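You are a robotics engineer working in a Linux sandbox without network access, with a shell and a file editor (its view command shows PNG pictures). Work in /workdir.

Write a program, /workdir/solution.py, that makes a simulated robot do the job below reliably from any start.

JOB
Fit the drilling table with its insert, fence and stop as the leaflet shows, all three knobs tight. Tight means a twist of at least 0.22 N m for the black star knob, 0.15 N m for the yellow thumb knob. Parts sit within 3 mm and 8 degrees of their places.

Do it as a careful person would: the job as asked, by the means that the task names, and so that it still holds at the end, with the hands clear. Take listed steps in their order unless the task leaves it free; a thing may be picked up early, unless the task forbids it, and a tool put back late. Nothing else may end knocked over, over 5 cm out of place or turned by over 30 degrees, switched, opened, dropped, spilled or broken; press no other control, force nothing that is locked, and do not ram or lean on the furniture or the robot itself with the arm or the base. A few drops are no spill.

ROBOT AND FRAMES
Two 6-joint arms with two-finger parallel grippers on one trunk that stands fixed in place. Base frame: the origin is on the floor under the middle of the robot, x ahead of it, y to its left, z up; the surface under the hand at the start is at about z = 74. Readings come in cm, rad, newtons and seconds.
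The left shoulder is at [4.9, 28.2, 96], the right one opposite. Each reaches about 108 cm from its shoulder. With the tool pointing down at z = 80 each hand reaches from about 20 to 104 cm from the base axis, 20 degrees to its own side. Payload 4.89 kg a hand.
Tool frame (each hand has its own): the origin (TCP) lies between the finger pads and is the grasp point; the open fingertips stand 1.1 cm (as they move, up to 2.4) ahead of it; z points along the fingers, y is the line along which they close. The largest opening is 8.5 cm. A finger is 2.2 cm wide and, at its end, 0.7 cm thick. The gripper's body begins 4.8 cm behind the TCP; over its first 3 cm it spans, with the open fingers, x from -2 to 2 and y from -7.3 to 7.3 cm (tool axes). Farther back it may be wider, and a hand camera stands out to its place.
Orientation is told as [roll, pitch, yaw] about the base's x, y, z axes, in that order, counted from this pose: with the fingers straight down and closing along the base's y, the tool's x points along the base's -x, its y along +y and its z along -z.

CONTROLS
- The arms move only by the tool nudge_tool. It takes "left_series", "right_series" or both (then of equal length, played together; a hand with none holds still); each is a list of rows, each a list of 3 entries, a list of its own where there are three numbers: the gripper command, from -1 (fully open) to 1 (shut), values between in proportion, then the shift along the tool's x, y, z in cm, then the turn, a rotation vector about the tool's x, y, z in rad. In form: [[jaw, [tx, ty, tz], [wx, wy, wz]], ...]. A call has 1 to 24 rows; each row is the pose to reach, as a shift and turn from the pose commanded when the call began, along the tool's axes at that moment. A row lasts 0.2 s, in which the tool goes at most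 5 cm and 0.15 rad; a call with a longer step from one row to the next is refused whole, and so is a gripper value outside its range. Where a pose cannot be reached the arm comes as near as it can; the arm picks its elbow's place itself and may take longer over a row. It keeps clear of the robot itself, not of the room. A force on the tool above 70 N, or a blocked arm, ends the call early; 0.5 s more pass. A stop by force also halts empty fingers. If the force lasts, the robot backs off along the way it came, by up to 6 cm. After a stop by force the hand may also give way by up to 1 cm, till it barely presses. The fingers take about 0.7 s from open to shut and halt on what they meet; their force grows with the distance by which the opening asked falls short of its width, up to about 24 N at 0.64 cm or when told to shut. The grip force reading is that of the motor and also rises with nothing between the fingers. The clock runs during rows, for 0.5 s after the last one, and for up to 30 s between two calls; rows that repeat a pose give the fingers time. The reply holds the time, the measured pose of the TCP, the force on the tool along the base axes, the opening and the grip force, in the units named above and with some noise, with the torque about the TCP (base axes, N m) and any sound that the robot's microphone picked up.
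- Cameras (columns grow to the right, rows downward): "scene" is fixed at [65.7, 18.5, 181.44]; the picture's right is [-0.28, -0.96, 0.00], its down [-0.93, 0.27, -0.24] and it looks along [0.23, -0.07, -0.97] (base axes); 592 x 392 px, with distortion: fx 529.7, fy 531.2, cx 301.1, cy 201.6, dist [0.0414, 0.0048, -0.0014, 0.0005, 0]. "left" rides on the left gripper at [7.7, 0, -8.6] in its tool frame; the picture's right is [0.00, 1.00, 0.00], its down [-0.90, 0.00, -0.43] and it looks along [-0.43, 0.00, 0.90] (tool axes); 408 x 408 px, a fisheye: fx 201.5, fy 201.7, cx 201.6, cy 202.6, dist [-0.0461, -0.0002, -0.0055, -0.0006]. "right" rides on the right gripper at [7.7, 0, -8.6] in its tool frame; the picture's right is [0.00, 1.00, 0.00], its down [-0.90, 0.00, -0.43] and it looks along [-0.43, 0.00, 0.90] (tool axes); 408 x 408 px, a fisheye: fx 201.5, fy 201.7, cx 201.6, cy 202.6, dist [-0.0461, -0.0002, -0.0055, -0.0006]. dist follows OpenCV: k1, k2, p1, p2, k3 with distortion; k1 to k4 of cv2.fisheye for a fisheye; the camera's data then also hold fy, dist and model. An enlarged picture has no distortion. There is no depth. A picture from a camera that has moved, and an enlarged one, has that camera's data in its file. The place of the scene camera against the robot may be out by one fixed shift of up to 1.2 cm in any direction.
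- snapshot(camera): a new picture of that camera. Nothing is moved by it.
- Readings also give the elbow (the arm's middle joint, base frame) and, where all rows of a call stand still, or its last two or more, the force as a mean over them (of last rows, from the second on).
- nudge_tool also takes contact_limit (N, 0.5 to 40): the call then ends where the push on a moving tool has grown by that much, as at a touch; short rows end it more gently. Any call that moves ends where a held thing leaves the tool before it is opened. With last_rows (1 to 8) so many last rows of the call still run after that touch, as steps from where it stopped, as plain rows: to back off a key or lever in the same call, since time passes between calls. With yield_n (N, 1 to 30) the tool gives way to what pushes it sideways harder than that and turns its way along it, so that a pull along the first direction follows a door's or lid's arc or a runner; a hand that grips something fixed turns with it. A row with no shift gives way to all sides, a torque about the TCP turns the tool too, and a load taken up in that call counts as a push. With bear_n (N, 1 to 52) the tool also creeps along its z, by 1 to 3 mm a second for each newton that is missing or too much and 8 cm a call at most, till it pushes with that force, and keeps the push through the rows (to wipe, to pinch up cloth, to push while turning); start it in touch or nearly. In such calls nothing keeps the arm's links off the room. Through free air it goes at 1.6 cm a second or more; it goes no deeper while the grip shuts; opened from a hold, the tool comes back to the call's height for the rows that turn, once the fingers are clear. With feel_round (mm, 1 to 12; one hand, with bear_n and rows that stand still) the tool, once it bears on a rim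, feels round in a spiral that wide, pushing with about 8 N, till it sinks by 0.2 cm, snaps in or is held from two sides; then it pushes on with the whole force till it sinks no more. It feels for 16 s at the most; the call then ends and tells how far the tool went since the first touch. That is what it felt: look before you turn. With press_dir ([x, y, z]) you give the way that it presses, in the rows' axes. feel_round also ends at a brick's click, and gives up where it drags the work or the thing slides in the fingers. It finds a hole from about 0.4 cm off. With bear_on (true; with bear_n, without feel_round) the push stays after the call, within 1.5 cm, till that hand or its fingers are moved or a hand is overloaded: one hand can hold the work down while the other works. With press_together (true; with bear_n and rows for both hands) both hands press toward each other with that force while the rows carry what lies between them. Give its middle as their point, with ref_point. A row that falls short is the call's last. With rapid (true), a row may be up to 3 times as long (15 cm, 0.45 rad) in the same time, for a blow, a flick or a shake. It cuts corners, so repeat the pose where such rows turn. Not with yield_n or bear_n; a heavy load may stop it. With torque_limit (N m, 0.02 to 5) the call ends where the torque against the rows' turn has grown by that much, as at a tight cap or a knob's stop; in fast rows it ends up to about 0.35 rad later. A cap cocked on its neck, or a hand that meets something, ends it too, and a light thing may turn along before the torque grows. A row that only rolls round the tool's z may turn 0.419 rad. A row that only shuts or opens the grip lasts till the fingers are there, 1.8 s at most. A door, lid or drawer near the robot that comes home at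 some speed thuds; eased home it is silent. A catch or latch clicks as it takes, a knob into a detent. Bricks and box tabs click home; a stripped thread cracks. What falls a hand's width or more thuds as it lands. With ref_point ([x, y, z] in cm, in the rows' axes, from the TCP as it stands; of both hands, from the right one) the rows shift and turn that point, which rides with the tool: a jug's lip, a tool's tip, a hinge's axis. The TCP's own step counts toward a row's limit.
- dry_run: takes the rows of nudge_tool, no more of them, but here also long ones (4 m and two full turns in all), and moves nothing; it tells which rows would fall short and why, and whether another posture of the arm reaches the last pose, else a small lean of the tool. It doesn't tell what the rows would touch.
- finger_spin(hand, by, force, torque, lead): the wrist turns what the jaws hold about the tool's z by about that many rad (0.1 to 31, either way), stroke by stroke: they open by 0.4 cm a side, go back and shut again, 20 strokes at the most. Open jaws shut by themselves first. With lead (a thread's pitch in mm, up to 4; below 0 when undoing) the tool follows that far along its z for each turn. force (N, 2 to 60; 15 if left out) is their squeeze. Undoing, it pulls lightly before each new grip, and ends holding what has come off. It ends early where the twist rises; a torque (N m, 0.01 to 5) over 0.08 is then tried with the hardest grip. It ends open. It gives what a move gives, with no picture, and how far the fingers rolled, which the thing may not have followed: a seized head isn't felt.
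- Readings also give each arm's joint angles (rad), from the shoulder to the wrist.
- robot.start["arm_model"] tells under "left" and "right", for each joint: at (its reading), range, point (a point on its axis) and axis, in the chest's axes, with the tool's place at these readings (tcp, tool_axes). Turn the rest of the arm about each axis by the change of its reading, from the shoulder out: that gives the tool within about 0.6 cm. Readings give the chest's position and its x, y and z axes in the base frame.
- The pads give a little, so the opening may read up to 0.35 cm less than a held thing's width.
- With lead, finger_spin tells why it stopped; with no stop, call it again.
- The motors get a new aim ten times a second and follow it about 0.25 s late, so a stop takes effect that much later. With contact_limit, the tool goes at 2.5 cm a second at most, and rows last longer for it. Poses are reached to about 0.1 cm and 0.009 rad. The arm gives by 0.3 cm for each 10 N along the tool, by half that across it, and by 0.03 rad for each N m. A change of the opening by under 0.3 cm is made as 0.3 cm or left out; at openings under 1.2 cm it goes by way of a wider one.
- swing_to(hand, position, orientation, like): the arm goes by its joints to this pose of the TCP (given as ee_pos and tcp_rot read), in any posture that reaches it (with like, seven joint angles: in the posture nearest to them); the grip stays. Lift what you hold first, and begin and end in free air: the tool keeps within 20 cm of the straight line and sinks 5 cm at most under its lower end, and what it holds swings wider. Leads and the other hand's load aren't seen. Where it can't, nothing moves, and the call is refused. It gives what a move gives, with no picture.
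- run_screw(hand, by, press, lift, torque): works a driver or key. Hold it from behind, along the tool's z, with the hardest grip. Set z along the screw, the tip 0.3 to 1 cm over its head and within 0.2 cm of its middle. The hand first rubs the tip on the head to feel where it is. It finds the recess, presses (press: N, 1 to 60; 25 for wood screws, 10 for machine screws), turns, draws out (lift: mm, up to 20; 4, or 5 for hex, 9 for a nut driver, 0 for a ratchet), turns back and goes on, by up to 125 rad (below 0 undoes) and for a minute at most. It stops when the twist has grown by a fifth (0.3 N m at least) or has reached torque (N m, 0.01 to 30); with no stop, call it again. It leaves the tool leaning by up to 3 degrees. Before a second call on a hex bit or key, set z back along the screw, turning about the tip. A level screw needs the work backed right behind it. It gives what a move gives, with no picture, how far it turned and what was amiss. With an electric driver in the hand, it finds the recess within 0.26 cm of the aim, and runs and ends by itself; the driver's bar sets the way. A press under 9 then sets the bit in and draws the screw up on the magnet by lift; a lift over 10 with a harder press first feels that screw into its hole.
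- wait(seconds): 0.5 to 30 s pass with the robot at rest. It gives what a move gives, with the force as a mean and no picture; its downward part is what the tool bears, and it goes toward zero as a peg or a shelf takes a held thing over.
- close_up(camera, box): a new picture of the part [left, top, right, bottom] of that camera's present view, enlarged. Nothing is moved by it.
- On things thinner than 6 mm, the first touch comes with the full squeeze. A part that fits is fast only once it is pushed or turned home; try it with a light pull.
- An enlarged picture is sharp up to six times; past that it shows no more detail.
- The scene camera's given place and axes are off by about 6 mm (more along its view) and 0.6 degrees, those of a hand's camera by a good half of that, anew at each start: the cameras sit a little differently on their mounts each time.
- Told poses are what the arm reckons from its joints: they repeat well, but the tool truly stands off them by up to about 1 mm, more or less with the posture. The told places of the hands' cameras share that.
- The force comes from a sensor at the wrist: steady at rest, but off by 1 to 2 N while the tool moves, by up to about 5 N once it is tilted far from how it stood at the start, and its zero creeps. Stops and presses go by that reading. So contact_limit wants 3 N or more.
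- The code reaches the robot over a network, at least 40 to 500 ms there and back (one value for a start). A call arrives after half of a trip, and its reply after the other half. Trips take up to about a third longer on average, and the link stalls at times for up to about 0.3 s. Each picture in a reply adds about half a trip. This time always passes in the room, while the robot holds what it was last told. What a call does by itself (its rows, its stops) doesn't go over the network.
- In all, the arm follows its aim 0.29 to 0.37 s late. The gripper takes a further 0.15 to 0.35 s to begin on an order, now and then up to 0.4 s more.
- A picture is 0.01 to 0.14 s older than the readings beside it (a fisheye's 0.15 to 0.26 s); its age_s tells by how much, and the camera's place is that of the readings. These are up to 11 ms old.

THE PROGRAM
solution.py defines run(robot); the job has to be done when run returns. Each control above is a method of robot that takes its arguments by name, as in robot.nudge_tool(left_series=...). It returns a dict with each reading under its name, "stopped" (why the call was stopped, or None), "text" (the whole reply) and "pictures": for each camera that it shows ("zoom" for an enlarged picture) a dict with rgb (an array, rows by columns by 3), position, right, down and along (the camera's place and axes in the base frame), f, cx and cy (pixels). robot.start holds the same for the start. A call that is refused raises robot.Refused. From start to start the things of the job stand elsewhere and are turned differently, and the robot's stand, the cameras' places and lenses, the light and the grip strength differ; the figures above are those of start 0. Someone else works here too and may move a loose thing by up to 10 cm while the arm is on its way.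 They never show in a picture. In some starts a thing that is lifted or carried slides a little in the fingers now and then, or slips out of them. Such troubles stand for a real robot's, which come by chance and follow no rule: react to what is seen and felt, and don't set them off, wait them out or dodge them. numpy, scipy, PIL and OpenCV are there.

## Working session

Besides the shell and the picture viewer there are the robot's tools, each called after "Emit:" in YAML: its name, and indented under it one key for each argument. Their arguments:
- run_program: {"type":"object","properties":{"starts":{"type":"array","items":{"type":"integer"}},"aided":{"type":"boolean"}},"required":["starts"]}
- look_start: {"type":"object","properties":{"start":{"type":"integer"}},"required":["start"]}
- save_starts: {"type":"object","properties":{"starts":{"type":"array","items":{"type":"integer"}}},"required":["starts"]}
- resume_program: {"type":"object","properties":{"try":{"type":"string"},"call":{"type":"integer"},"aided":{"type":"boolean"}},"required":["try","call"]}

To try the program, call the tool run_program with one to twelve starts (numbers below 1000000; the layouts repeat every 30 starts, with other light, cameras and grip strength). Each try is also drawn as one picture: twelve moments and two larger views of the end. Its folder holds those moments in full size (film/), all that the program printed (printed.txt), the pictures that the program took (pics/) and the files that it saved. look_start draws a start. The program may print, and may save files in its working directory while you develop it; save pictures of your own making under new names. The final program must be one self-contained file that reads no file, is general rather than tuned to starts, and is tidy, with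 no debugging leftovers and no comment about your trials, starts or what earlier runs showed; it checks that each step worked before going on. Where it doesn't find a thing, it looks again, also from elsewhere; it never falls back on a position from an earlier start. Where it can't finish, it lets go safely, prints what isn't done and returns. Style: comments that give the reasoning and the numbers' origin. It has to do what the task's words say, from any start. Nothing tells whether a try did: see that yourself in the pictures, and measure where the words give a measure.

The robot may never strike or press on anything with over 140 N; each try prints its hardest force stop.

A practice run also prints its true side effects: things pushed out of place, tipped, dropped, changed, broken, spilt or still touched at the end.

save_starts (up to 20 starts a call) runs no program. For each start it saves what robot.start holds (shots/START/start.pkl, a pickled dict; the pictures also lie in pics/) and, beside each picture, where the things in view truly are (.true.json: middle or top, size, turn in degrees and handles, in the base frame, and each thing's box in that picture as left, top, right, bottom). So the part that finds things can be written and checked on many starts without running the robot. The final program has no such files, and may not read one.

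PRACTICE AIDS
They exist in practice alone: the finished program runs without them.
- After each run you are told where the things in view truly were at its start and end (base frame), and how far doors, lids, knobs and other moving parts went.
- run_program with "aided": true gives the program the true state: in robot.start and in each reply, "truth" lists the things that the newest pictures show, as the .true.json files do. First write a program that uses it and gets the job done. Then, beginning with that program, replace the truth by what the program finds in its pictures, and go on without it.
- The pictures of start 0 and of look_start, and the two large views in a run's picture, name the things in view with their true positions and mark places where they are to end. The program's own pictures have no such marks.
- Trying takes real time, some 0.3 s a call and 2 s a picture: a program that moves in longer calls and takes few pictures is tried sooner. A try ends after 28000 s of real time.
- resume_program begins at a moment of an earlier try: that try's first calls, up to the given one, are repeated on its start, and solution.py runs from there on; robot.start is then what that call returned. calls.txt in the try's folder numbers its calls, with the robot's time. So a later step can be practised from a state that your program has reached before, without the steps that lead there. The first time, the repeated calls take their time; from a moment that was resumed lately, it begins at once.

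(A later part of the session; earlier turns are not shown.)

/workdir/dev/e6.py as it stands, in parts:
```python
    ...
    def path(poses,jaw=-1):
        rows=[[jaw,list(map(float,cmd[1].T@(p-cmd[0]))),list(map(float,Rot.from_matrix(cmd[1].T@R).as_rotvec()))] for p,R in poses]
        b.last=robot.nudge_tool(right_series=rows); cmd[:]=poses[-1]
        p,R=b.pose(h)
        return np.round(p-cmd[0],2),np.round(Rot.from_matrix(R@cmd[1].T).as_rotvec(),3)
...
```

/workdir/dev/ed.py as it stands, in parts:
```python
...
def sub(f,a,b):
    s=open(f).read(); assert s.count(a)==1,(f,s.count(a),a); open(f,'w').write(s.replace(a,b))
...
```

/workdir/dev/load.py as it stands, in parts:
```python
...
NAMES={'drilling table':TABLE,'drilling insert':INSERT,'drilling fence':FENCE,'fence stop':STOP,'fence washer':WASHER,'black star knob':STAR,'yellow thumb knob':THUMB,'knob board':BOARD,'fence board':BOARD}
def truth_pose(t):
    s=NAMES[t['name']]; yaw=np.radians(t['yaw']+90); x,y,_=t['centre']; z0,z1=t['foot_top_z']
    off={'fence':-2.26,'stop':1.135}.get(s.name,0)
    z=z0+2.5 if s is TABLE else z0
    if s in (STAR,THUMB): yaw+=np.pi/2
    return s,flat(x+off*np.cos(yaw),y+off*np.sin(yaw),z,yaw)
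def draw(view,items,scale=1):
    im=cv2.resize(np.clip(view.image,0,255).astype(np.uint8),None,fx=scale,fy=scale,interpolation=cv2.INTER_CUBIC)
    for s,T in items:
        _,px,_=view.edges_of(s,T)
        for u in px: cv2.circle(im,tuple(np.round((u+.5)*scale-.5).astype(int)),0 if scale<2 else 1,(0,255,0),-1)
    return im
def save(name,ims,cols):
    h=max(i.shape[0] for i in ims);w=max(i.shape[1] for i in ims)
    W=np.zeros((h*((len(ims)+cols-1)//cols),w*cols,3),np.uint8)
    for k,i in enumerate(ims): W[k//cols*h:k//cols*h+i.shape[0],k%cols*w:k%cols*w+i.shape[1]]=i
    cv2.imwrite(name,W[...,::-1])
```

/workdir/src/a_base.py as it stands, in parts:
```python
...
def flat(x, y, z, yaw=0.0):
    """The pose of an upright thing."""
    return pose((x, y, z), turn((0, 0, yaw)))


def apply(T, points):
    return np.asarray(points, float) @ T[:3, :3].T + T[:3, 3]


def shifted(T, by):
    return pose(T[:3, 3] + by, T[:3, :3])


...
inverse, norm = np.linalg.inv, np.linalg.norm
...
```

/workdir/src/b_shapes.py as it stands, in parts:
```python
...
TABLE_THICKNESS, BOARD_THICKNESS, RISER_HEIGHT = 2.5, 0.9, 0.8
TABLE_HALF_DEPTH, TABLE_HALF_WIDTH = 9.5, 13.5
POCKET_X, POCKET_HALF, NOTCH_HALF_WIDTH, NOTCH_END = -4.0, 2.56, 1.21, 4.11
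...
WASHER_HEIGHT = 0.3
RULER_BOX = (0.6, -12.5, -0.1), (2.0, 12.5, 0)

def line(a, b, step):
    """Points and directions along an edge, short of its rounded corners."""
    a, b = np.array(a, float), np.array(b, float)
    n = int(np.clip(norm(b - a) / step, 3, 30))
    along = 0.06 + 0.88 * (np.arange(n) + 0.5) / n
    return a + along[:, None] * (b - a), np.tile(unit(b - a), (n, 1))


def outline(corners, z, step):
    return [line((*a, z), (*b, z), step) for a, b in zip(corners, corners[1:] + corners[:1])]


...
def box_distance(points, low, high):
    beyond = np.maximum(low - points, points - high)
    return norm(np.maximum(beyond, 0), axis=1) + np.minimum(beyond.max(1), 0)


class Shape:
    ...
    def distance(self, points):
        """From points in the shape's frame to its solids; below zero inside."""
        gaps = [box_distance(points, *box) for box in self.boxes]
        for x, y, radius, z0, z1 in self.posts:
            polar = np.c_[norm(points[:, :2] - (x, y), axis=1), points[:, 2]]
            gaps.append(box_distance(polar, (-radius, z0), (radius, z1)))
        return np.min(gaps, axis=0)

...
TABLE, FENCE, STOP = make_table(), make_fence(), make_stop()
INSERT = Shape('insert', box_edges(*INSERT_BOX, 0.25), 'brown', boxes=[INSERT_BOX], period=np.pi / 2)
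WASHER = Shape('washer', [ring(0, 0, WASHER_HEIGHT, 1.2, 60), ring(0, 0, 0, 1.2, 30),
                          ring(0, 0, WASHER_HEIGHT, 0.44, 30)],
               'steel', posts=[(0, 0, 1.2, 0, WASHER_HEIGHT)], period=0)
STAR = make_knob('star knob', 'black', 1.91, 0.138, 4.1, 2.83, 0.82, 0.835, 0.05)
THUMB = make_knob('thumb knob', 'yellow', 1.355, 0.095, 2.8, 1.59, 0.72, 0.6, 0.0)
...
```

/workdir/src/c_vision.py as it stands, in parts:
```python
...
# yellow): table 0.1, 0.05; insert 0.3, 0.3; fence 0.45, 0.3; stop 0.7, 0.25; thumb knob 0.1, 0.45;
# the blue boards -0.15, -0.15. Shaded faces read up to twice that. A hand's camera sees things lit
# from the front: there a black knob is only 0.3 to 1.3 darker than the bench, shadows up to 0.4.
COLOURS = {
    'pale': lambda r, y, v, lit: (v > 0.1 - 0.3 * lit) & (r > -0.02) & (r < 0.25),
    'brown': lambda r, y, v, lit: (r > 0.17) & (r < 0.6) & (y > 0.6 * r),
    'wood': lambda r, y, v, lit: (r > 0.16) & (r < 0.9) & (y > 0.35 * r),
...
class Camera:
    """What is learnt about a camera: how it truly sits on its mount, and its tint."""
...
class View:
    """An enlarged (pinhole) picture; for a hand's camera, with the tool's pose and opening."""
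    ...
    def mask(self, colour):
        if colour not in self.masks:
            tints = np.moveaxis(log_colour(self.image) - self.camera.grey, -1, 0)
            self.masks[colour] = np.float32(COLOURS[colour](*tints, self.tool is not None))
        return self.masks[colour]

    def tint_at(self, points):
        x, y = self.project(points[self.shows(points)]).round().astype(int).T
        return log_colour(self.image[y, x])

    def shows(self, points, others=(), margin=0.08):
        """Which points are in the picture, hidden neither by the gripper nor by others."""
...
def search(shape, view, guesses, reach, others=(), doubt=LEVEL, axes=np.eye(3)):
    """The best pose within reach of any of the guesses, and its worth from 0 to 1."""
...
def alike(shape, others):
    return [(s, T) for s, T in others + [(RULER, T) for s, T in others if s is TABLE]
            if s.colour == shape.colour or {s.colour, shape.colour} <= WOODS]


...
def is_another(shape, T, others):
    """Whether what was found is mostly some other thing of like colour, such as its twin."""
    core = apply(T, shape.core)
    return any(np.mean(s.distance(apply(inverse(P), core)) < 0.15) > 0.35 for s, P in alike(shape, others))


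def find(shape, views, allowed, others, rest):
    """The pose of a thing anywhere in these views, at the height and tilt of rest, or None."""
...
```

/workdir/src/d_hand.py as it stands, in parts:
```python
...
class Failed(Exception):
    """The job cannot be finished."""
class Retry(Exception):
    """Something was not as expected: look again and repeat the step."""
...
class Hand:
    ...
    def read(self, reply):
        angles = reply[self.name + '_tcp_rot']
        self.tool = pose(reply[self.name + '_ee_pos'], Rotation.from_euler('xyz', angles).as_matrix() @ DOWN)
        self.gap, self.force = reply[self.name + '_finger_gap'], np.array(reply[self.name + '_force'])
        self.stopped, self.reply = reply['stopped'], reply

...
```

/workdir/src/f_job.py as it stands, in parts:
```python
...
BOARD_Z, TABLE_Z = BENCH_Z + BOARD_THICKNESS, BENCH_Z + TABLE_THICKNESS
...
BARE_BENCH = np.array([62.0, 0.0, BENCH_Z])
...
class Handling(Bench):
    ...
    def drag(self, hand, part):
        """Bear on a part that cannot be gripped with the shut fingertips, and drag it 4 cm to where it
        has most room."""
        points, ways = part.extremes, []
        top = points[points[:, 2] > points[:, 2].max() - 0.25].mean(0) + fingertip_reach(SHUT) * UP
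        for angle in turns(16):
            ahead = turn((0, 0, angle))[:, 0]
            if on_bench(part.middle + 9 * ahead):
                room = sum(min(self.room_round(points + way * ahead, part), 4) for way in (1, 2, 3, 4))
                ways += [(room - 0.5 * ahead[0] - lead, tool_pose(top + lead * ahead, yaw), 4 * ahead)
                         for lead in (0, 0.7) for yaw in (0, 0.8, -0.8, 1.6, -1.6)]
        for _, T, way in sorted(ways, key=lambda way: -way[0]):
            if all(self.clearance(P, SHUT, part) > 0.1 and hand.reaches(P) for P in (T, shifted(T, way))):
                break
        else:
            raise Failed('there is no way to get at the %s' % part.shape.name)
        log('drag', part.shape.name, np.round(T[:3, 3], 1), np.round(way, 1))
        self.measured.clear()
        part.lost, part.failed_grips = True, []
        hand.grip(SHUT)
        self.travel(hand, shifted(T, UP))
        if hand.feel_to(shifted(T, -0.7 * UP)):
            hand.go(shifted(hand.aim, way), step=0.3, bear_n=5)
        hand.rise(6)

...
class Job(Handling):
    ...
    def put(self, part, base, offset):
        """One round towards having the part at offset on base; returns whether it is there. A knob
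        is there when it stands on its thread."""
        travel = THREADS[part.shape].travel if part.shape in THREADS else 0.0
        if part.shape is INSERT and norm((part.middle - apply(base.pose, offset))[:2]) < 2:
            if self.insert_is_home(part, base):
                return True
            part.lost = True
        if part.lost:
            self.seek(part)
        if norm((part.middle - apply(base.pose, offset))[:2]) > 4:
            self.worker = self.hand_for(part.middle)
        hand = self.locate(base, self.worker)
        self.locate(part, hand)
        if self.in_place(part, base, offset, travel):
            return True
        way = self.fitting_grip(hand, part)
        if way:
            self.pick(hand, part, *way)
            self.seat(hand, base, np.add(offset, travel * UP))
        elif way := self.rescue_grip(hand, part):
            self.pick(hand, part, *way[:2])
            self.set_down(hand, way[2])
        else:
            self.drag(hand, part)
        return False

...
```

```bash
cd /workdir && cat > dev/t15.py <<'EOF'
exec(open('/workdir/dev/load.py').read())
import json,os
log=lambda *a:None
def scene_views(d):
    c=Camera('scene'); out=[]
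    for f in sorted(glob.glob(d+'/pics/0[0-2]*_zoom.json')):
        p=json.load(open(f))
        if p['position'][2]>170 and len(out)<10:
            p['rgb']=cv2.imread(f[:-4]+'png')[...,::-1]; out.append(View(p,c))
    if len(out)==10:
        grid = BARE_BENCH + [(x, y, 0) for x in range(-10, 11, 2) for y in range(-30, 31, 2)]
        c.grey=np.median(out[0].tint_at(grid),axis=0)
        return out
def truth_of(d):
    n=int(d.split('start')[1])%30
    f='shots/%d/pics/000_scene.true.json'%n
    if os.path.exists(f):
        t=json.load(open(f)); t=t if isinstance(t,list) else t.get('things',t)
        return [truth_pose(x) for x in t if x.get('name') in NAMES and 'centre' in x]
if __name__=='__main__' and sys.argv[1]=='tint':
  for d in sorted(glob.glob('runs/0[23]*')):
    vs=scene_views(d); tr=truth_of(d)
    if not vs or not tr: continue
    res=[]
    for shape,off in ((INSERT,(0,0,1.4)),(TABLE,(POCKET_X,0,-1.4)),(FENCE,(3,0,1.5)),(FENCE,(0,-4,4.2))):
        T=[T for s,T in tr if s is shape]
        if not T: res.append(None); continue
        T=search(shape,vs[0],[T[0]],2.5)[0] if shape is not INSERT else T[0]
        if shape is INSERT:
            tb=[T for s,T in tr if s is TABLE][0]; T=shifted(T,(search(TABLE,vs[0],[tb],2.5)[0]-tb)[:3,3])
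        pts=apply(T,np.add(off,[(x,y,0) for x in (-.5,0,.5) for y in (-1,0,1)]))
        v=[v for v in vs[1:] if v.shows(pts).all()][0]
        res.append(np.round(np.median(v.tint_at(pts),0)-v.camera.grey,2))
    print(d[5:],*res,flush=True)
EOF
python3 dev/t15.py tint
```

```text
020_start1 [ 0.25  0.27 -0.19] [ 0.24  0.16 -0.58] [ 0.29  0.26 -0.11] [0.22 0.22 0.05]
021_start2 [ 0.33  0.28 -0.26] [ 0.26  0.16 -0.65] [ 0.46  0.3  -0.26] [0.31 0.3  0.05]
021_start3 [ 0.32  0.28 -0.25] [ 0.26  0.13 -0.66] [ 0.44  0.28 -0.19] [0.32 0.29 0.07]
021_start4 [ 0.3   0.28 -0.24] [ 0.25  0.15 -0.64] [ 0.42  0.29 -0.22] [0.28 0.27 0.06]
021_start5 [ 0.31  0.28 -0.3 ] [ 0.25  0.15 -0.72] [ 0.41  0.3  -0.28] [0.29 0.28 0.  ]
021_start6 [ 0.33  0.28 -0.28] [ 0.27  0.17 -0.7 ] [ 0.44  0.29 -0.23] [0.32 0.31 0.02]
021_start7 [ 0.34  0.28 -0.3 ] [ 0.27  0.15 -0.71] [ 0.46  0.3  -0.3 ] [0.33 0.31 0.01]
022_start10 [ 0.33  0.28 -0.22] [ 0.29  0.15 -0.67] [ 0.45  0.27 -0.15] [0.32 0.29 0.11]
022_start11 [ 0.32  0.28 -0.24] [ 0.26  0.15 -0.65] [ 0.43  0.28 -0.16] [0.32 0.29 0.08]
022_start12 [ 0.25  0.27 -0.21] [ 0.23  0.14 -0.55] [ 0.31  0.26 -0.15] [0.23 0.22 0.04]
022_start13 [ 0.26  0.29 -0.21] [ 0.26  0.18 -0.58] [ 0.34  0.3  -0.19] [ 0.24  0.27 -0.  ]
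022_start14 [ 0.26  0.29 -0.24] [ 0.25  0.16 -0.64] [ 0.33  0.27 -0.18] [0.24 0.24 0.02]
022_start15 [ 0.32  0.28 -0.3 ] [ 0.25  0.14 -0.7 ] [ 0.42  0.28 -0.23] [0.31 0.3  0.01]
022_start16 [ 0.33  0.28 -0.27] [ 0.26  0.14 -0.67] [ 0.48  0.3  -0.28] [0.34 0.31 0.04]
022_start17 [ 0.32  0.27 -0.3 ] [ 0.25  0.15 -0.75] [ 0.42  0.28 -0.22] [0.31 0.29 0.02]
022_start18 [ 0.32  0.28 -0.24] [ 0.26  0.15 -0.65] [ 0.4   0.28 -0.14] [0.29 0.28 0.07]
022_start19 [ 0.33  0.29 -0.3 ] [ 0.26  0.16 -0.71] [ 0.43  0.3  -0.21] [0.32 0.3  0.03]
022_start8 [ 0.25  0.25 -0.27] [ 0.21  0.12 -0.63] [ 0.32  0.25 -0.2 ] [ 0.23  0.22 -0.01]
022_start9 [ 0.3   0.27 -0.28] [ 0.24  0.14 -0.7 ] [ 0.37  0.28 -0.2 ] [0.28 0.27 0.01]
023_start10 [ 0.34  0.29 -0.28] [ 0.27  0.18 -0.8 ] [ 0.45  0.28 -0.17] [0.34 0.27 0.08]
023_start12 [ 0.28  0.27 -0.31] [ 0.22  0.14 -0.69] [ 0.36  0.27 -0.25] [ 0.26  0.24 -0.02]
023_start14 [ 0.29  0.29 -0.28] [ 0.25  0.16 -0.73] [ 0.33  0.27 -0.17] [0.24 0.23 0.03]
023_start15 [ 0.32  0.28 -0.33] [ 0.26  0.14 -0.78] [ 0.45  0.29 -0.28] [0.32 0.29 0.02]
023_start4 [ 0.33  0.28 -0.34] [ 0.26  0.15 -0.79] [ 0.44  0.29 -0.29] [0.31 0.28 0.01]
023_start8 [ 0.26  0.25 -0.3 ] [ 0.22  0.12 -0.71] [ 0.33  0.25 -0.23] [ 0.24  0.22 -0.01]
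026_start30 [ 0.28  0.27 -0.29] [ 0.25  0.15 -0.74] [ 0.37  0.28 -0.26] [ 0.26  0.25 -0.01]
026_start31 [ 0.33  0.29 -0.38] [ 0.26  0.16 -0.8 ] [ 0.44  0.29 -0.28] [ 0.32  0.29 -0.01]
026_start32 [ 0.28  0.29 -0.31] [ 0.24  0.17 -0.72] [ 0.36  0.3  -0.24] [ 0.25  0.25 -0.02]
026_start33 [ 0.31  0.28 -0.34] [ 0.26  0.15 -0.74] [ 0.39  0.29 -0.27] [ 0.28  0.28 -0.02]
027_start34 [ 0.32  0.29 -0.37] [ 0.26  0.15 -0.77] [ 0.41  0.3  -0.26] [ 0.29  0.28 -0.02]
027_start35 [ 0.33  0.29 -0.33] [ 0.26  0.16 -0.81] [ 0.46  0.29 -0.31] [0.34 0.29 0.02]
027_start36 [ 0.32  0.29 -0.36] [ 0.25  0.15 -0.78] [ 0.41  0.28 -0.24] [0.29 0.28 0.01]
028_start37 [ 0.34  0.28 -0.34] [ 0.25  0.14 -0.81] [ 0.43  0.28 -0.2 ] [ 0.34  0.28 -0.02]
028_start38 [ 0.26  0.26 -0.29] [ 0.22  0.13 -0.69] [ 0.35  0.26 -0.23] [ 0.25  0.23 -0.  ]
028_start39 [ 0.32  0.28 -0.35] [ 0.25  0.16 -0.8 ] [ 0.41  0.3  -0.27] [ 0.29  0.28 -0.  ]
028_start40 [ 0.34  0.28 -0.35] [ 0.26  0.14 -0.77] [ 0.48  0.28 -0.32] [0.35 0.29 0.02]
030_start42 [ 0.32  0.28 -0.37] [ 0.25  0.15 -0.82] [ 0.38  0.3  -0.22] [ 0.3   0.28 -0.02]
031_start42 [ 0.32  0.28 -0.37] [ 0.25  0.15 -0.82] [ 0.38  0.3  -0.22] [ 0.3   0.28 -0.02]
032_start43 [ 0.33  0.3  -0.33] [ 0.26  0.16 -0.79] [ 0.43  0.3  -0.26] [0.3  0.29 0.01]
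032_start44 [ 0.27  0.29 -0.27] [ 0.25  0.17 -0.71] [ 0.34  0.3  -0.2 ] [ 0.23  0.25 -0.  ]
032_start45 [ 0.32  0.28 -0.32] [ 0.24  0.16 -0.74] [ 0.38  0.28 -0.21] [0.28 0.26 0.02]
033_start46 [ 0.27  0.28 -0.25] [ 0.26  0.16 -0.68] [ 0.34  0.27 -0.2 ] [0.22 0.23 0.05]
033_start49 [ 0.3   0.29 -0.32] [ 0.24  0.16 -0.77] [ 0.38  0.3  -0.26] [ 0.27  0.26 -0.  ]
034_start61 [ 0.34  0.28 -0.39] [ 0.26  0.17 -0.84] [ 0.43  0.3  -0.28] [ 0.34  0.29 -0.04]
034_start62 [ 0.29  0.27 -0.33] [ 0.23  0.12 -0.74] [ 0.37  0.27 -0.24] [ 0.27  0.24 -0.01]
034_start63 [ 0.28  0.29 -0.3 ] [ 0.25  0.16 -0.7 ] [ 0.32  0.28 -0.16] [0.24 0.23 0.  ]
034_start64 [ 0.35  0.28 -0.35] [ 0.27  0.15 -0.81] [ 0.44  0.28 -0.19] [0.33 0.28 0.05]
034_start65 [ 0.31  0.28 -0.28] [ 0.27  0.15 -0.75] [ 0.4   0.29 -0.25] [0.27 0.27 0.04]
034_start66 [ 0.33  0.28 -0.26] [ 0.28  0.17 -0.75] [ 0.41  0.28 -0.14] [0.31 0.27 0.09]
034_start67 [ 0.31  0.3  -0.34] [ 0.25  0.16 -0.76] [ 0.43  0.3  -0.3 ] [ 0.3   0.3  -0.02]
035_start69 [ 0.32  0.27 -0.33] [ 0.26  0.13 -0.77] [ 0.42  0.29 -0.23] [0.32 0.28 0.  ]
035_start70 [ 0.35  0.28 -0.36] [ 0.26  0.16 -0.83] [ 0.45  0.29 -0.28] [0.33 0.29 0.02]
035_start71 [ 0.32  0.28 -0.33] [ 0.26  0.14 -0.73] [ 0.39  0.28 -0.22] [0.28 0.26 0.01]
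035_start72 [ 0.32  0.28 -0.34] [ 0.24  0.15 -0.79] [ 0.44  0.3  -0.28] [ 0.32  0.29 -0.  ]
035_start73 [ 0.27  0.27 -0.28] [ 0.22  0.14 -0.71] [ 0.31  0.25 -0.14] [0.25 0.22 0.02]
```

```bash
cd /workdir && cat dev/ed.py && cat > /tmp/e.py <<'EOF'
exec(open('/workdir/dev/ed.py').read())
sub(V,"""# the blue boards -0.15, -0.15. Shaded faces read up to twice that. A hand's camera sees things lit
# from the front: there a black knob is only 0.3 to 1.3 darker than the bench, shadows up to 0.4.""",
"""# the pocket's floor 0.25, 0.15; the blue boards -0.15, -0.15. Shaded faces read up to twice that. A
# hand's camera sees things lit from the front: there a black knob is only 0.3 to 1.3 darker than
# the bench, shadows up to 0.4.""")
sub(V,"(r > 0.17) & (r < 0.6) & (y > 0.6 * r),","(r > 0.17) & (r < 0.6) & (y > 0.21) & (y > 0.6 * r),")
sub(V,'''    """Whether what was found is mostly some other thing of like colour, such as its twin."""
    core = apply(T, shape.core)
    return any(np.mean(s.distance(apply(inverse(P), core)) < 0.15) > 0.35 for s, P in alike(shape, others))
''','''    """Whether what was found is mostly some other thing of like colour, such as its twin, or is sunk
    in the table: the empty pocket has the insert's outline."""
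    points, core = apply(T, shape.points), apply(T, shape.core)
    sunk = any(np.mean(box_distance(apply(inverse(P), points), *TABLE_BOX) < 0.2) > 0.95
               for s, P in others if s is TABLE)
    return sunk or any(np.mean(s.distance(apply(inverse(P), core)) < 0.15) > 0.35 for s, P in alike(shape, others))
''')
sub(B,"RULER_BOX = (0.6","""TABLE_BOX = (-TABLE_HALF_DEPTH, -TABLE_HALF_WIDTH, -2 * TABLE_THICKNESS), (TABLE_HALF_DEPTH, TABLE_HALF_WIDTH, 0)
RULER_BOX = (0.6""")
sub(J,"""        if part.shape is INSERT and norm((part.middle - apply(base.pose, offset))[:2]) < 2:
""","""        # An insert that was lost near its pocket may have fallen into it.
        if part.shape is INSERT and norm((part.middle - apply(base.pose, offset))[:2]) < (6 if part.lost else 2):
""")
sub(J,"""        else:
            raise Failed('there is no way to get at the %s' % part.shape.name)
""","""        else:
            part.lost = True                     # it may have been made out wrongly
            raise Retry('there is no way to get at the %s' % part.shape.name)
""")
EOF
python3 /tmp/e.py
cat >> dev/t15.py <<'EOF'
if __name__=='__main__' and sys.argv[1]=='survey':
  for d in sorted(glob.glob('runs/0[23]*'))[int(sys.argv[2])::int(sys.argv[3])]:
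    vs=scene_views(d); tr=truth_of(d)
    if not vs or not tr: continue
    others=[]; line=[]; off=None
    for shape,z in [(TABLE, TABLE_Z), (FENCE, BOARD_Z), (STOP, BOARD_Z), (INSERT, BOARD_Z), (THUMB, BOARD_Z)] + [(STAR, BOARD_Z)] * 2 + [(WASHER, BOARD_Z + RISER_HEIGHT)] * 2:
        seen=[]
        fmt=lambda T:T
        log=lambda *a: seen.append((a[2],float(a[3].split()[1])))
        T=find(shape,vs[:1] if shape.large else vs[1:],on_bench,others,flat(0,0,z))
        def err(T): return min([norm(apply(T,shape.middle)[:2]-apply(P,shape.middle)[:2]) for s,P in tr if s is shape]+[99])
        false=max([w for P,w in seen if err(P)>3.5]+[0]); true=max([w for P,w in seen if err(P)<=3.5]+[0])
        line.append('%s %.2f/%.2f%s'%(shape.name[:3],true,false,' NONE' if T is None else ' WRONG' if err(T)>3.5 else ''))
        if T is not None: others.append((shape,T))
    print(d[5:],*line,flush=True)
EOF
nproc; for i in 0 1 2 3; do python3 dev/t15.py survey $i 4 > /tmp/s$i.txt 2>&1 & done; wait; cat /tmp/s?.txt | sort
```

```text
V,H,G,J,A,B='src/c_vision.py','src/d_hand.py','src/e_grips.py','src/f_job.py','src/a_base.py','src/b_shapes.py'
def sub(f,a,b):
    s=open(f).read(); assert s.count(a)==1,(f,s.count(a),a); open(f,'w').write(s.replace(a,b))
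def cut(f,a,b,new):
    s=open(f).read(); i=s.index(a); j=s.index(b,i+1) if b else len(s); open(f,'w').write(s[:i]+new+s[j:])
2
    T=find(shape,vs[:1] if shape.large else vs[1:],on_bench,others,flat(0,0,z))
    T=find(shape,vs[:1] if shape.large else vs[1:],on_bench,others,flat(0,0,z))
    T=find(shape,vs[:1] if shape.large else vs[1:],on_bench,others,flat(0,0,z))
    T=find(shape,vs[:1] if shape.large else vs[1:],on_bench,others,flat(0,0,z))
  File "/workdir/dev/t15.py", line 44, in <module>
  File "/workdir/dev/t15.py", line 44, in <module>
  File "/workdir/dev/t15.py", line 44, in <module>
  File "/workdir/dev/t15.py", line 44, in <module>
  File "src", line 189, in seen_from
  File "src", line 189, in seen_from
  File "src", line 189, in seen_from
  File "src", line 189, in seen_from
  File "src", line 365, in edges_of
  File "src", line 365, in edges_of
  File "src", line 365, in edges_of
  File "src", line 365, in edges_of
  File "src", line 466, in slide
  File "src", line 466, in slide
  File "src", line 466, in slide
  File "src", line 466, in slide
  File "src", line 488, in <genexpr>
  File "src", line 488, in <genexpr>
  File "src", line 488, in <genexpr>
  File "src", line 488, in <genexpr>
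  File "src", line 488, in search
  File "src", line 488, in search
  File "src", line 488, in search
  File "src", line 488, in search
  File "src", line 557, in find
  File "src", line 557, in find
  File "src", line 557, in find
  File "src", line 557, in find
Traceback (most recent call last):
Traceback (most recent call last):
Traceback (most recent call last):
Traceback (most recent call last):
TypeError: 'list' object is not callable
TypeError: 'list' object is not callable
TypeError: 'list' object is not callable
TypeError: 'list' object is not callable
```

```bash
cd /workdir && sed -i 's/line=\[\]/row=[]/; s/line.append/row.append/; s/\*line,flush/*row,flush/' dev/t15.py; for i in 0 1; do OMP_NUM_THREADS=1 timeout 560 python3 dev/t15.py survey $i 2 > /tmp/s$i.txt 2>&1 & done; wait; cat /tmp/s[01].txt | sort
```

```text
020_start1 tab 1.00/0.00 fen 0.94/0.00 sto 0.97/0.00 ins 0.97/0.00 thu 0.93/0.00 sta 0.94/0.00 sta 0.95/0.00 was 0.95/0.00 was 0.94/0.00
021_start2 tab 1.00/0.00 fen 0.91/0.00 sto 0.96/0.00 ins 0.98/0.00 thu 0.93/0.00 sta 0.97/0.00 sta 0.97/0.00 was 0.94/0.00 was 0.95/0.00
021_start3 tab 1.00/0.00 fen 0.85/0.97 WRONG sto 0.95/0.00 ins 0.95/0.00 thu 0.94/0.00 sta 0.96/0.00 sta 0.94/0.00 was 0.99/0.00 was 0.94/0.00
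021_start4 tab 1.00/0.00 fen 0.82/0.52 sto 0.93/0.00 ins 1.00/0.00 thu 0.94/0.00 sta 0.94/0.00 sta 0.95/0.00 was 0.99/0.00 was 0.99/0.00
021_start5 tab 1.00/0.00 fen 0.94/0.00 sto 0.97/0.00 ins 0.98/0.00 thu 0.94/0.00 sta 0.94/0.00 sta 0.94/0.00 was 0.98/0.00 was 0.98/0.00
021_start6 tab 1.00/0.47 fen 0.90/0.00 sto 0.94/0.00 ins 0.94/0.00 thu 0.97/0.00 sta 0.95/0.00 sta 0.93/0.00 was 1.00/0.00 was 1.00/0.00
021_start7 tab 1.00/0.00 fen 0.95/0.00 sto 0.93/0.00 ins 0.97/0.00 thu 0.96/0.00 sta 0.96/0.00 sta 0.95/0.00 was 0.97/0.00 was 0.97/0.00
022_start10 tab 1.00/0.00 fen 0.87/0.00 sto 0.98/0.00 ins 0.97/0.00 thu 0.96/0.00 sta 0.94/0.00 sta 0.94/0.00 was 1.00/0.00 was 0.99/0.00
022_start11 tab 1.00/0.26 fen 0.87/0.00 sto 0.96/0.00 ins 0.99/0.00 thu 0.95/0.00 sta 0.96/0.00 sta 0.96/0.00 was 0.99/0.00 was 0.98/0.00
022_start12 tab 1.00/0.00 fen 1.00/0.00 sto 0.89/0.00 ins 1.00/0.00 thu 0.93/0.00 sta 0.96/0.00 sta 0.97/0.00 was 0.94/0.00 was 0.94/0.00
022_start13 tab 1.00/0.00 fen 0.90/0.00 sto 0.96/0.00 ins 0.98/0.00 thu 0.96/0.00 sta 0.97/0.00 sta 0.98/0.00 was 0.98/0.00 was 0.98/0.00
022_start14 tab 0.99/0.00 fen 1.00/0.00 sto 0.95/0.00 ins 1.00/0.00 thu 0.89/0.00 sta 0.96/0.00 sta 0.96/0.00 was 0.96/0.00 was 0.97/0.00
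022_start15 tab 0.88/0.21 fen 0.86/0.00 sto 0.98/0.00 ins 0.98/0.00 thu 0.88/0.00 sta 0.89/0.00 sta 0.92/0.00 was 1.00/0.00 was 0.97/0.00
022_start16 tab 1.00/0.00 fen 0.94/0.41 sto 0.97/0.00 ins 0.93/0.00 thu 0.97/0.00 sta 0.96/0.00 sta 0.94/0.00 was 1.00/0.00 was 0.98/0.00
022_start17 tab 1.00/0.00 fen 0.92/0.49 sto 0.95/0.00 ins 0.99/0.00 thu 0.97/0.00 sta 0.96/0.00 sta 0.97/0.00 was 0.99/0.00 was 0.98/0.00
022_start18 tab 1.00/0.18 fen 0.94/0.00 sto 0.97/0.00 ins 0.95/0.00 thu 0.96/0.00 sta 0.95/0.00 sta 0.96/0.00 was 1.00/0.00 was 0.99/0.00
022_start19 tab 0.99/0.12 fen 0.90/0.00 sto 0.90/0.00 ins 0.95/0.00 thu 0.97/0.00 sta 0.90/0.00 sta 0.94/0.00 was 1.00/0.00 was 0.99/0.00
022_start8 tab 0.95/0.00 fen 1.00/0.00 sto 0.91/0.00 ins 0.98/0.00 thu 0.91/0.00 sta 0.91/0.00 sta 0.93/0.00 was 0.98/0.00 was 0.96/0.00
022_start9 tab 1.00/0.00 fen 0.89/0.49 sto 0.93/0.00 ins 0.94/0.00 thu 0.96/0.00 sta 0.93/0.00 sta 0.94/0.00 was 0.97/0.00 was 0.99/0.00
023_start10 tab 1.00/0.00 fen 0.91/0.00 sto 0.98/0.00 ins 0.96/0.00 thu 0.96/0.00 sta 0.96/0.00 sta 0.94/0.00 was 1.00/0.00 was 0.99/0.00
023_start12 tab 1.00/0.00 fen 1.00/0.00 sto 0.88/0.00 ins 1.00/0.00 thu 0.93/0.00 sta 0.96/0.00 sta 0.96/0.00 was 0.94/0.00 was 0.94/0.00
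023_start14 tab 0.99/0.00 fen 1.00/0.00 sto 0.95/0.00 ins 1.00/0.00 thu 0.91/0.00 sta 0.96/0.00 sta 0.96/0.00 was 0.94/0.00 was 0.95/0.00
023_start15 tab 0.89/0.00 fen 0.87/0.00 sto 0.97/0.00 ins 0.99/0.00 thu 0.90/0.00 sta 0.90/0.00 sta 0.93/0.00 was 1.00/0.00 was 0.97/0.00
023_start4 tab 1.00/0.00 fen 0.81/0.50 sto 0.92/0.00 ins 0.92/0.00 thu 0.94/0.00 sta 0.95/0.00 sta 0.95/0.00 was 0.99/0.00 was 0.99/0.00
023_start8 tab 0.94/0.00 fen 1.00/0.00 sto 0.92/0.00 ins 0.95/0.00 thu 0.90/0.00 sta 0.90/0.00 sta 0.94/0.00 was 0.98/0.00 was 0.97/0.00
026_start30 tab 1.00/0.00 fen 0.92/0.00 sto 0.92/0.00 ins 0.96/0.00 thu 0.98/0.00 sta 0.97/0.00 sta 0.97/0.61 was 0.96/0.00 was 0.99/0.00
026_start31 tab 1.00/0.00 fen 1.00/0.00 sto 0.90/0.00 ins 1.00/0.00 thu 0.94/0.00 sta 0.93/0.00 sta 0.96/0.00 was 0.99/0.00 was 1.00/0.00
026_start32 tab 1.00/0.00 fen 0.92/0.00 sto 0.89/0.00 ins 0.90/0.00 thu 0.91/0.00 sta 0.95/0.00 sta 0.95/0.00 was 0.99/0.00 was 0.94/0.00
026_start33 tab 1.00/0.00 fen 0.91/0.00 sto 0.89/0.00 ins 0.95/0.00 thu 0.93/0.00 sta 0.97/0.00 sta 0.94/0.00 was 1.00/0.00 was 0.99/0.00
027_start34 tab 1.00/0.00 fen 0.88/0.00 sto 0.92/0.00 ins 0.91/0.00 thu 0.98/0.00 sta 0.92/0.00 sta 0.97/0.00 was 1.00/0.00 was 1.00/0.00
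027_start35 tab 1.00/0.23 fen 0.97/0.00 sto 0.96/0.00 ins 0.95/0.00 thu 0.99/0.00 sta 0.97/0.00 sta 0.96/0.00 was 0.98/0.00 was 0.98/0.00
027_start36 tab 1.00/0.19 fen 0.98/0.00 sto 0.90/0.00 ins 1.00/0.00 thu 0.93/0.00 sta 0.94/0.00 sta 0.94/0.00 was 0.96/0.00 was 0.96/0.00
028_start37 tab 1.00/0.00 fen 0.91/0.00 sto 0.90/0.00 ins 0.99/0.00 thu 0.86/0.00 sta 0.91/0.00 sta 0.91/0.00 was 0.98/0.00 was 0.98/0.00
028_start38 tab 1.00/0.00 fen 0.91/0.00 sto 0.92/0.00 ins 0.98/0.00 thu 0.91/0.00 sta 0.97/0.00 sta 0.95/0.00 was 0.96/0.00 was 0.99/0.00
028_start39 tab 1.00/0.00 fen 0.95/0.00 sto 0.95/0.00 ins 0.99/0.00 thu 0.95/0.00 sta 0.92/0.00 sta 0.92/0.00 was 0.98/0.00 was 0.98/0.00
028_start40 tab 1.00/0.00 fen 0.93/0.00 sto 0.99/0.00 ins 0.92/0.00 thu 0.93/0.00 sta 0.98/0.00 sta 0.94/0.00 was 0.99/0.00 was 1.00/0.00
030_start42 tab 1.00/0.00 fen 0.84/0.41 sto 0.93/0.00 ins 0.92/0.00 thu 0.94/0.00 sta 0.93/0.00 sta 0.92/0.00 was 0.98/0.00 was 0.98/0.00
031_start42 tab 1.00/0.00 fen 0.84/0.40 sto 0.93/0.00 ins 0.92/0.00 thu 0.94/0.00 sta 0.93/0.00 sta 0.91/0.00 was 0.98/0.00 was 0.98/0.00
032_start43 tab 0.99/0.26 fen 0.95/0.00 sto 0.95/0.00 ins 0.95/0.00 thu 0.89/0.00 sta 0.97/0.00 sta 0.93/0.00 was 1.00/0.00 was 0.97/0.00
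032_start44 tab 1.00/0.00 fen 0.83/0.66 sto 0.97/0.00 ins 0.86/0.00 thu 0.89/0.00 sta 0.96/0.00 sta 0.93/0.00 was 0.99/0.00 was 0.96/0.00
032_start45 tab 0.99/0.20 fen 0.89/0.00 sto 0.93/0.00 ins 0.96/0.00 thu 0.92/0.00 sta 0.95/0.00 sta 0.94/0.00 was 0.90/0.00 was 0.93/0.00
033_start46 tab 1.00/0.00 fen 0.93/0.00 sto 0.98/0.00 ins 0.99/0.00 thu 0.96/0.00 sta 0.94/0.00 sta 0.90/0.00 was 0.96/0.00 was 0.98/0.00
033_start49 tab 0.99/0.00 fen 0.93/0.00 sto 0.91/0.00 ins 0.92/0.00 thu 0.99/0.00 sta 0.93/0.00 sta 0.94/0.00 was 0.99/0.00 was 0.98/0.00
034_start61 tab 1.00/0.00 fen 0.96/0.00 sto 0.91/0.00 ins 0.99/0.00 thu 0.83/0.00 sta 0.89/0.00 sta 0.95/0.00 was 0.99/0.00 was 1.00/0.00
034_start62 tab 1.00/0.00 fen 1.00/0.00 sto 0.86/0.00 ins 1.00/0.00 thu 0.92/0.00 sta 0.95/0.00 sta 0.94/0.00 was 0.97/0.00 was 0.93/0.00
034_start63 tab 1.00/0.00 fen 0.92/0.00 sto 0.91/0.00 ins 0.92/0.00 thu 0.98/0.00 sta 0.88/0.46 sta 0.94/0.58 was 0.97/0.00 was 0.99/0.00
034_start64 tab 1.00/0.20 fen 0.90/0.00 sto 0.90/0.00 ins 0.95/0.00 thu 0.94/0.00 sta 0.94/0.00 sta 0.94/0.00 was 0.99/0.00 was 0.99/0.00
034_start65 tab 1.00/0.18 fen 0.90/0.00 sto 0.95/0.00 ins 1.00/0.00 thu 0.97/0.00 sta 0.96/0.00 sta 0.89/0.00 was 0.98/0.00 was 0.97/0.00
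034_start66 tab 1.00/0.17 fen 0.92/0.00 sto 1.00/0.00 ins 0.97/0.00 thu 0.96/0.00 sta 0.95/0.00 sta 0.89/0.00 was 0.99/0.00 was 0.97/0.00
034_start67 tab 1.00/0.33 fen 0.88/0.00 sto 0.95/0.00 ins 0.91/0.00 thu 0.96/0.00 sta 0.97/0.00 sta 0.97/0.00 was 0.98/0.00 was 0.97/0.00
035_start69 tab 0.99/0.00 fen 0.93/0.39 sto 0.98/0.00 ins 0.98/0.00 thu 0.81/0.00 sta 0.91/0.00 sta 0.92/0.00 was 0.99/0.00 was 1.00/0.00
035_start70 tab 1.00/0.00 fen 0.89/0.59 sto 0.91/0.00 ins 0.95/0.00 thu 0.97/0.00 sta 0.91/0.00 sta 0.95/0.00 was 0.99/0.00 was 0.98/0.00
035_start71 tab 0.93/0.00 fen 0.77/0.58 sto 0.89/0.00 ins 1.00/0.00 thu 0.91/0.00 sta 0.94/0.00 sta 0.95/0.00 was 0.93/0.00 was 0.91/0.00
035_start72 tab 1.00/0.13 fen 0.92/0.00 sto 0.96/0.00 ins 0.94/0.00 thu 0.93/0.00 sta 0.98/0.00 sta 0.89/0.00 was 1.00/0.00 was 0.98/0.00
035_start73 tab 0.99/0.00 fen 0.93/0.00 sto 0.91/0.00 ins 1.00/0.00 thu 0.94/0.00 sta 0.97/0.00 sta 0.96/0.00 was 0.94/0.00 was 0.93/0.00
```

```bash
cd /workdir && cat > dev/t16.py <<'EOF'
import sys; sys.argv=['x','none']+sys.argv[1:]
exec(open('/workdir/dev/t15.py').read())
ims=[]
for d in sys.argv[2:]:
    d='runs/'+d
    vs=scene_views(d); tr=truth_of(d)
    Tt=find(TABLE,vs[:1],on_bench,[],flat(0,0,TABLE_Z))
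    log=print
    T=find(FENCE,vs[:1],on_bench,[(TABLE,Tt)],flat(0,0,BOARD_Z))
    log=lambda *a:None
    print('true',[fmt(P) for s,P in tr if s is FENCE])
    ims.append(draw(vs[0],[(FENCE,T)],2))
    ims.append(cv2.resize(np.uint8(np.dstack([vs[0].mask('wood')*255]*3)),None,fx=2,fy=2))
save('/tmp/a.png',ims,2)
EOF
python3 dev/t16.py 021_start3 035_start71
```

```text
      find fence [91.94 39.43 74.9 ] yaw 0.059 tilt 0.000 worth 0.85
      find fence [91.94 39.42 74.9 ] yaw 0.059 tilt 0.000 worth 0.85
      find fence [86.17  7.64 74.9 ] yaw 3.066 tilt 0.000 worth 0.36
      find fence [104.1  -51.26  74.9 ] yaw -1.577 tilt 0.000 worth 0.97
true ['[91.35 39.04 74.9 ] yaw 0.070 tilt 0.000']
      find fence [91.37 41.78 74.9 ] yaw 0.010 tilt 0.000 worth 0.68
      find fence [91.36 41.87 74.9 ] yaw 0.010 tilt 0.000 worth 0.77
      find fence [ 63.75 -51.74  74.9 ] yaw -1.646 tilt 0.000 worth 0.58
      find fence [ 84.79 -64.59  74.9 ] yaw -1.622 tilt 0.000 worth 0.44
      find fence [110.24 -63.85  74.9 ] yaw -1.433 tilt 0.000 worth 0.43
      find fence [ 87.95 -64.66  74.9 ] yaw -1.625 tilt 0.000 worth 0.45
true ['[93.24 42.5  74.9 ] yaw 0.000 tilt 0.000']
```

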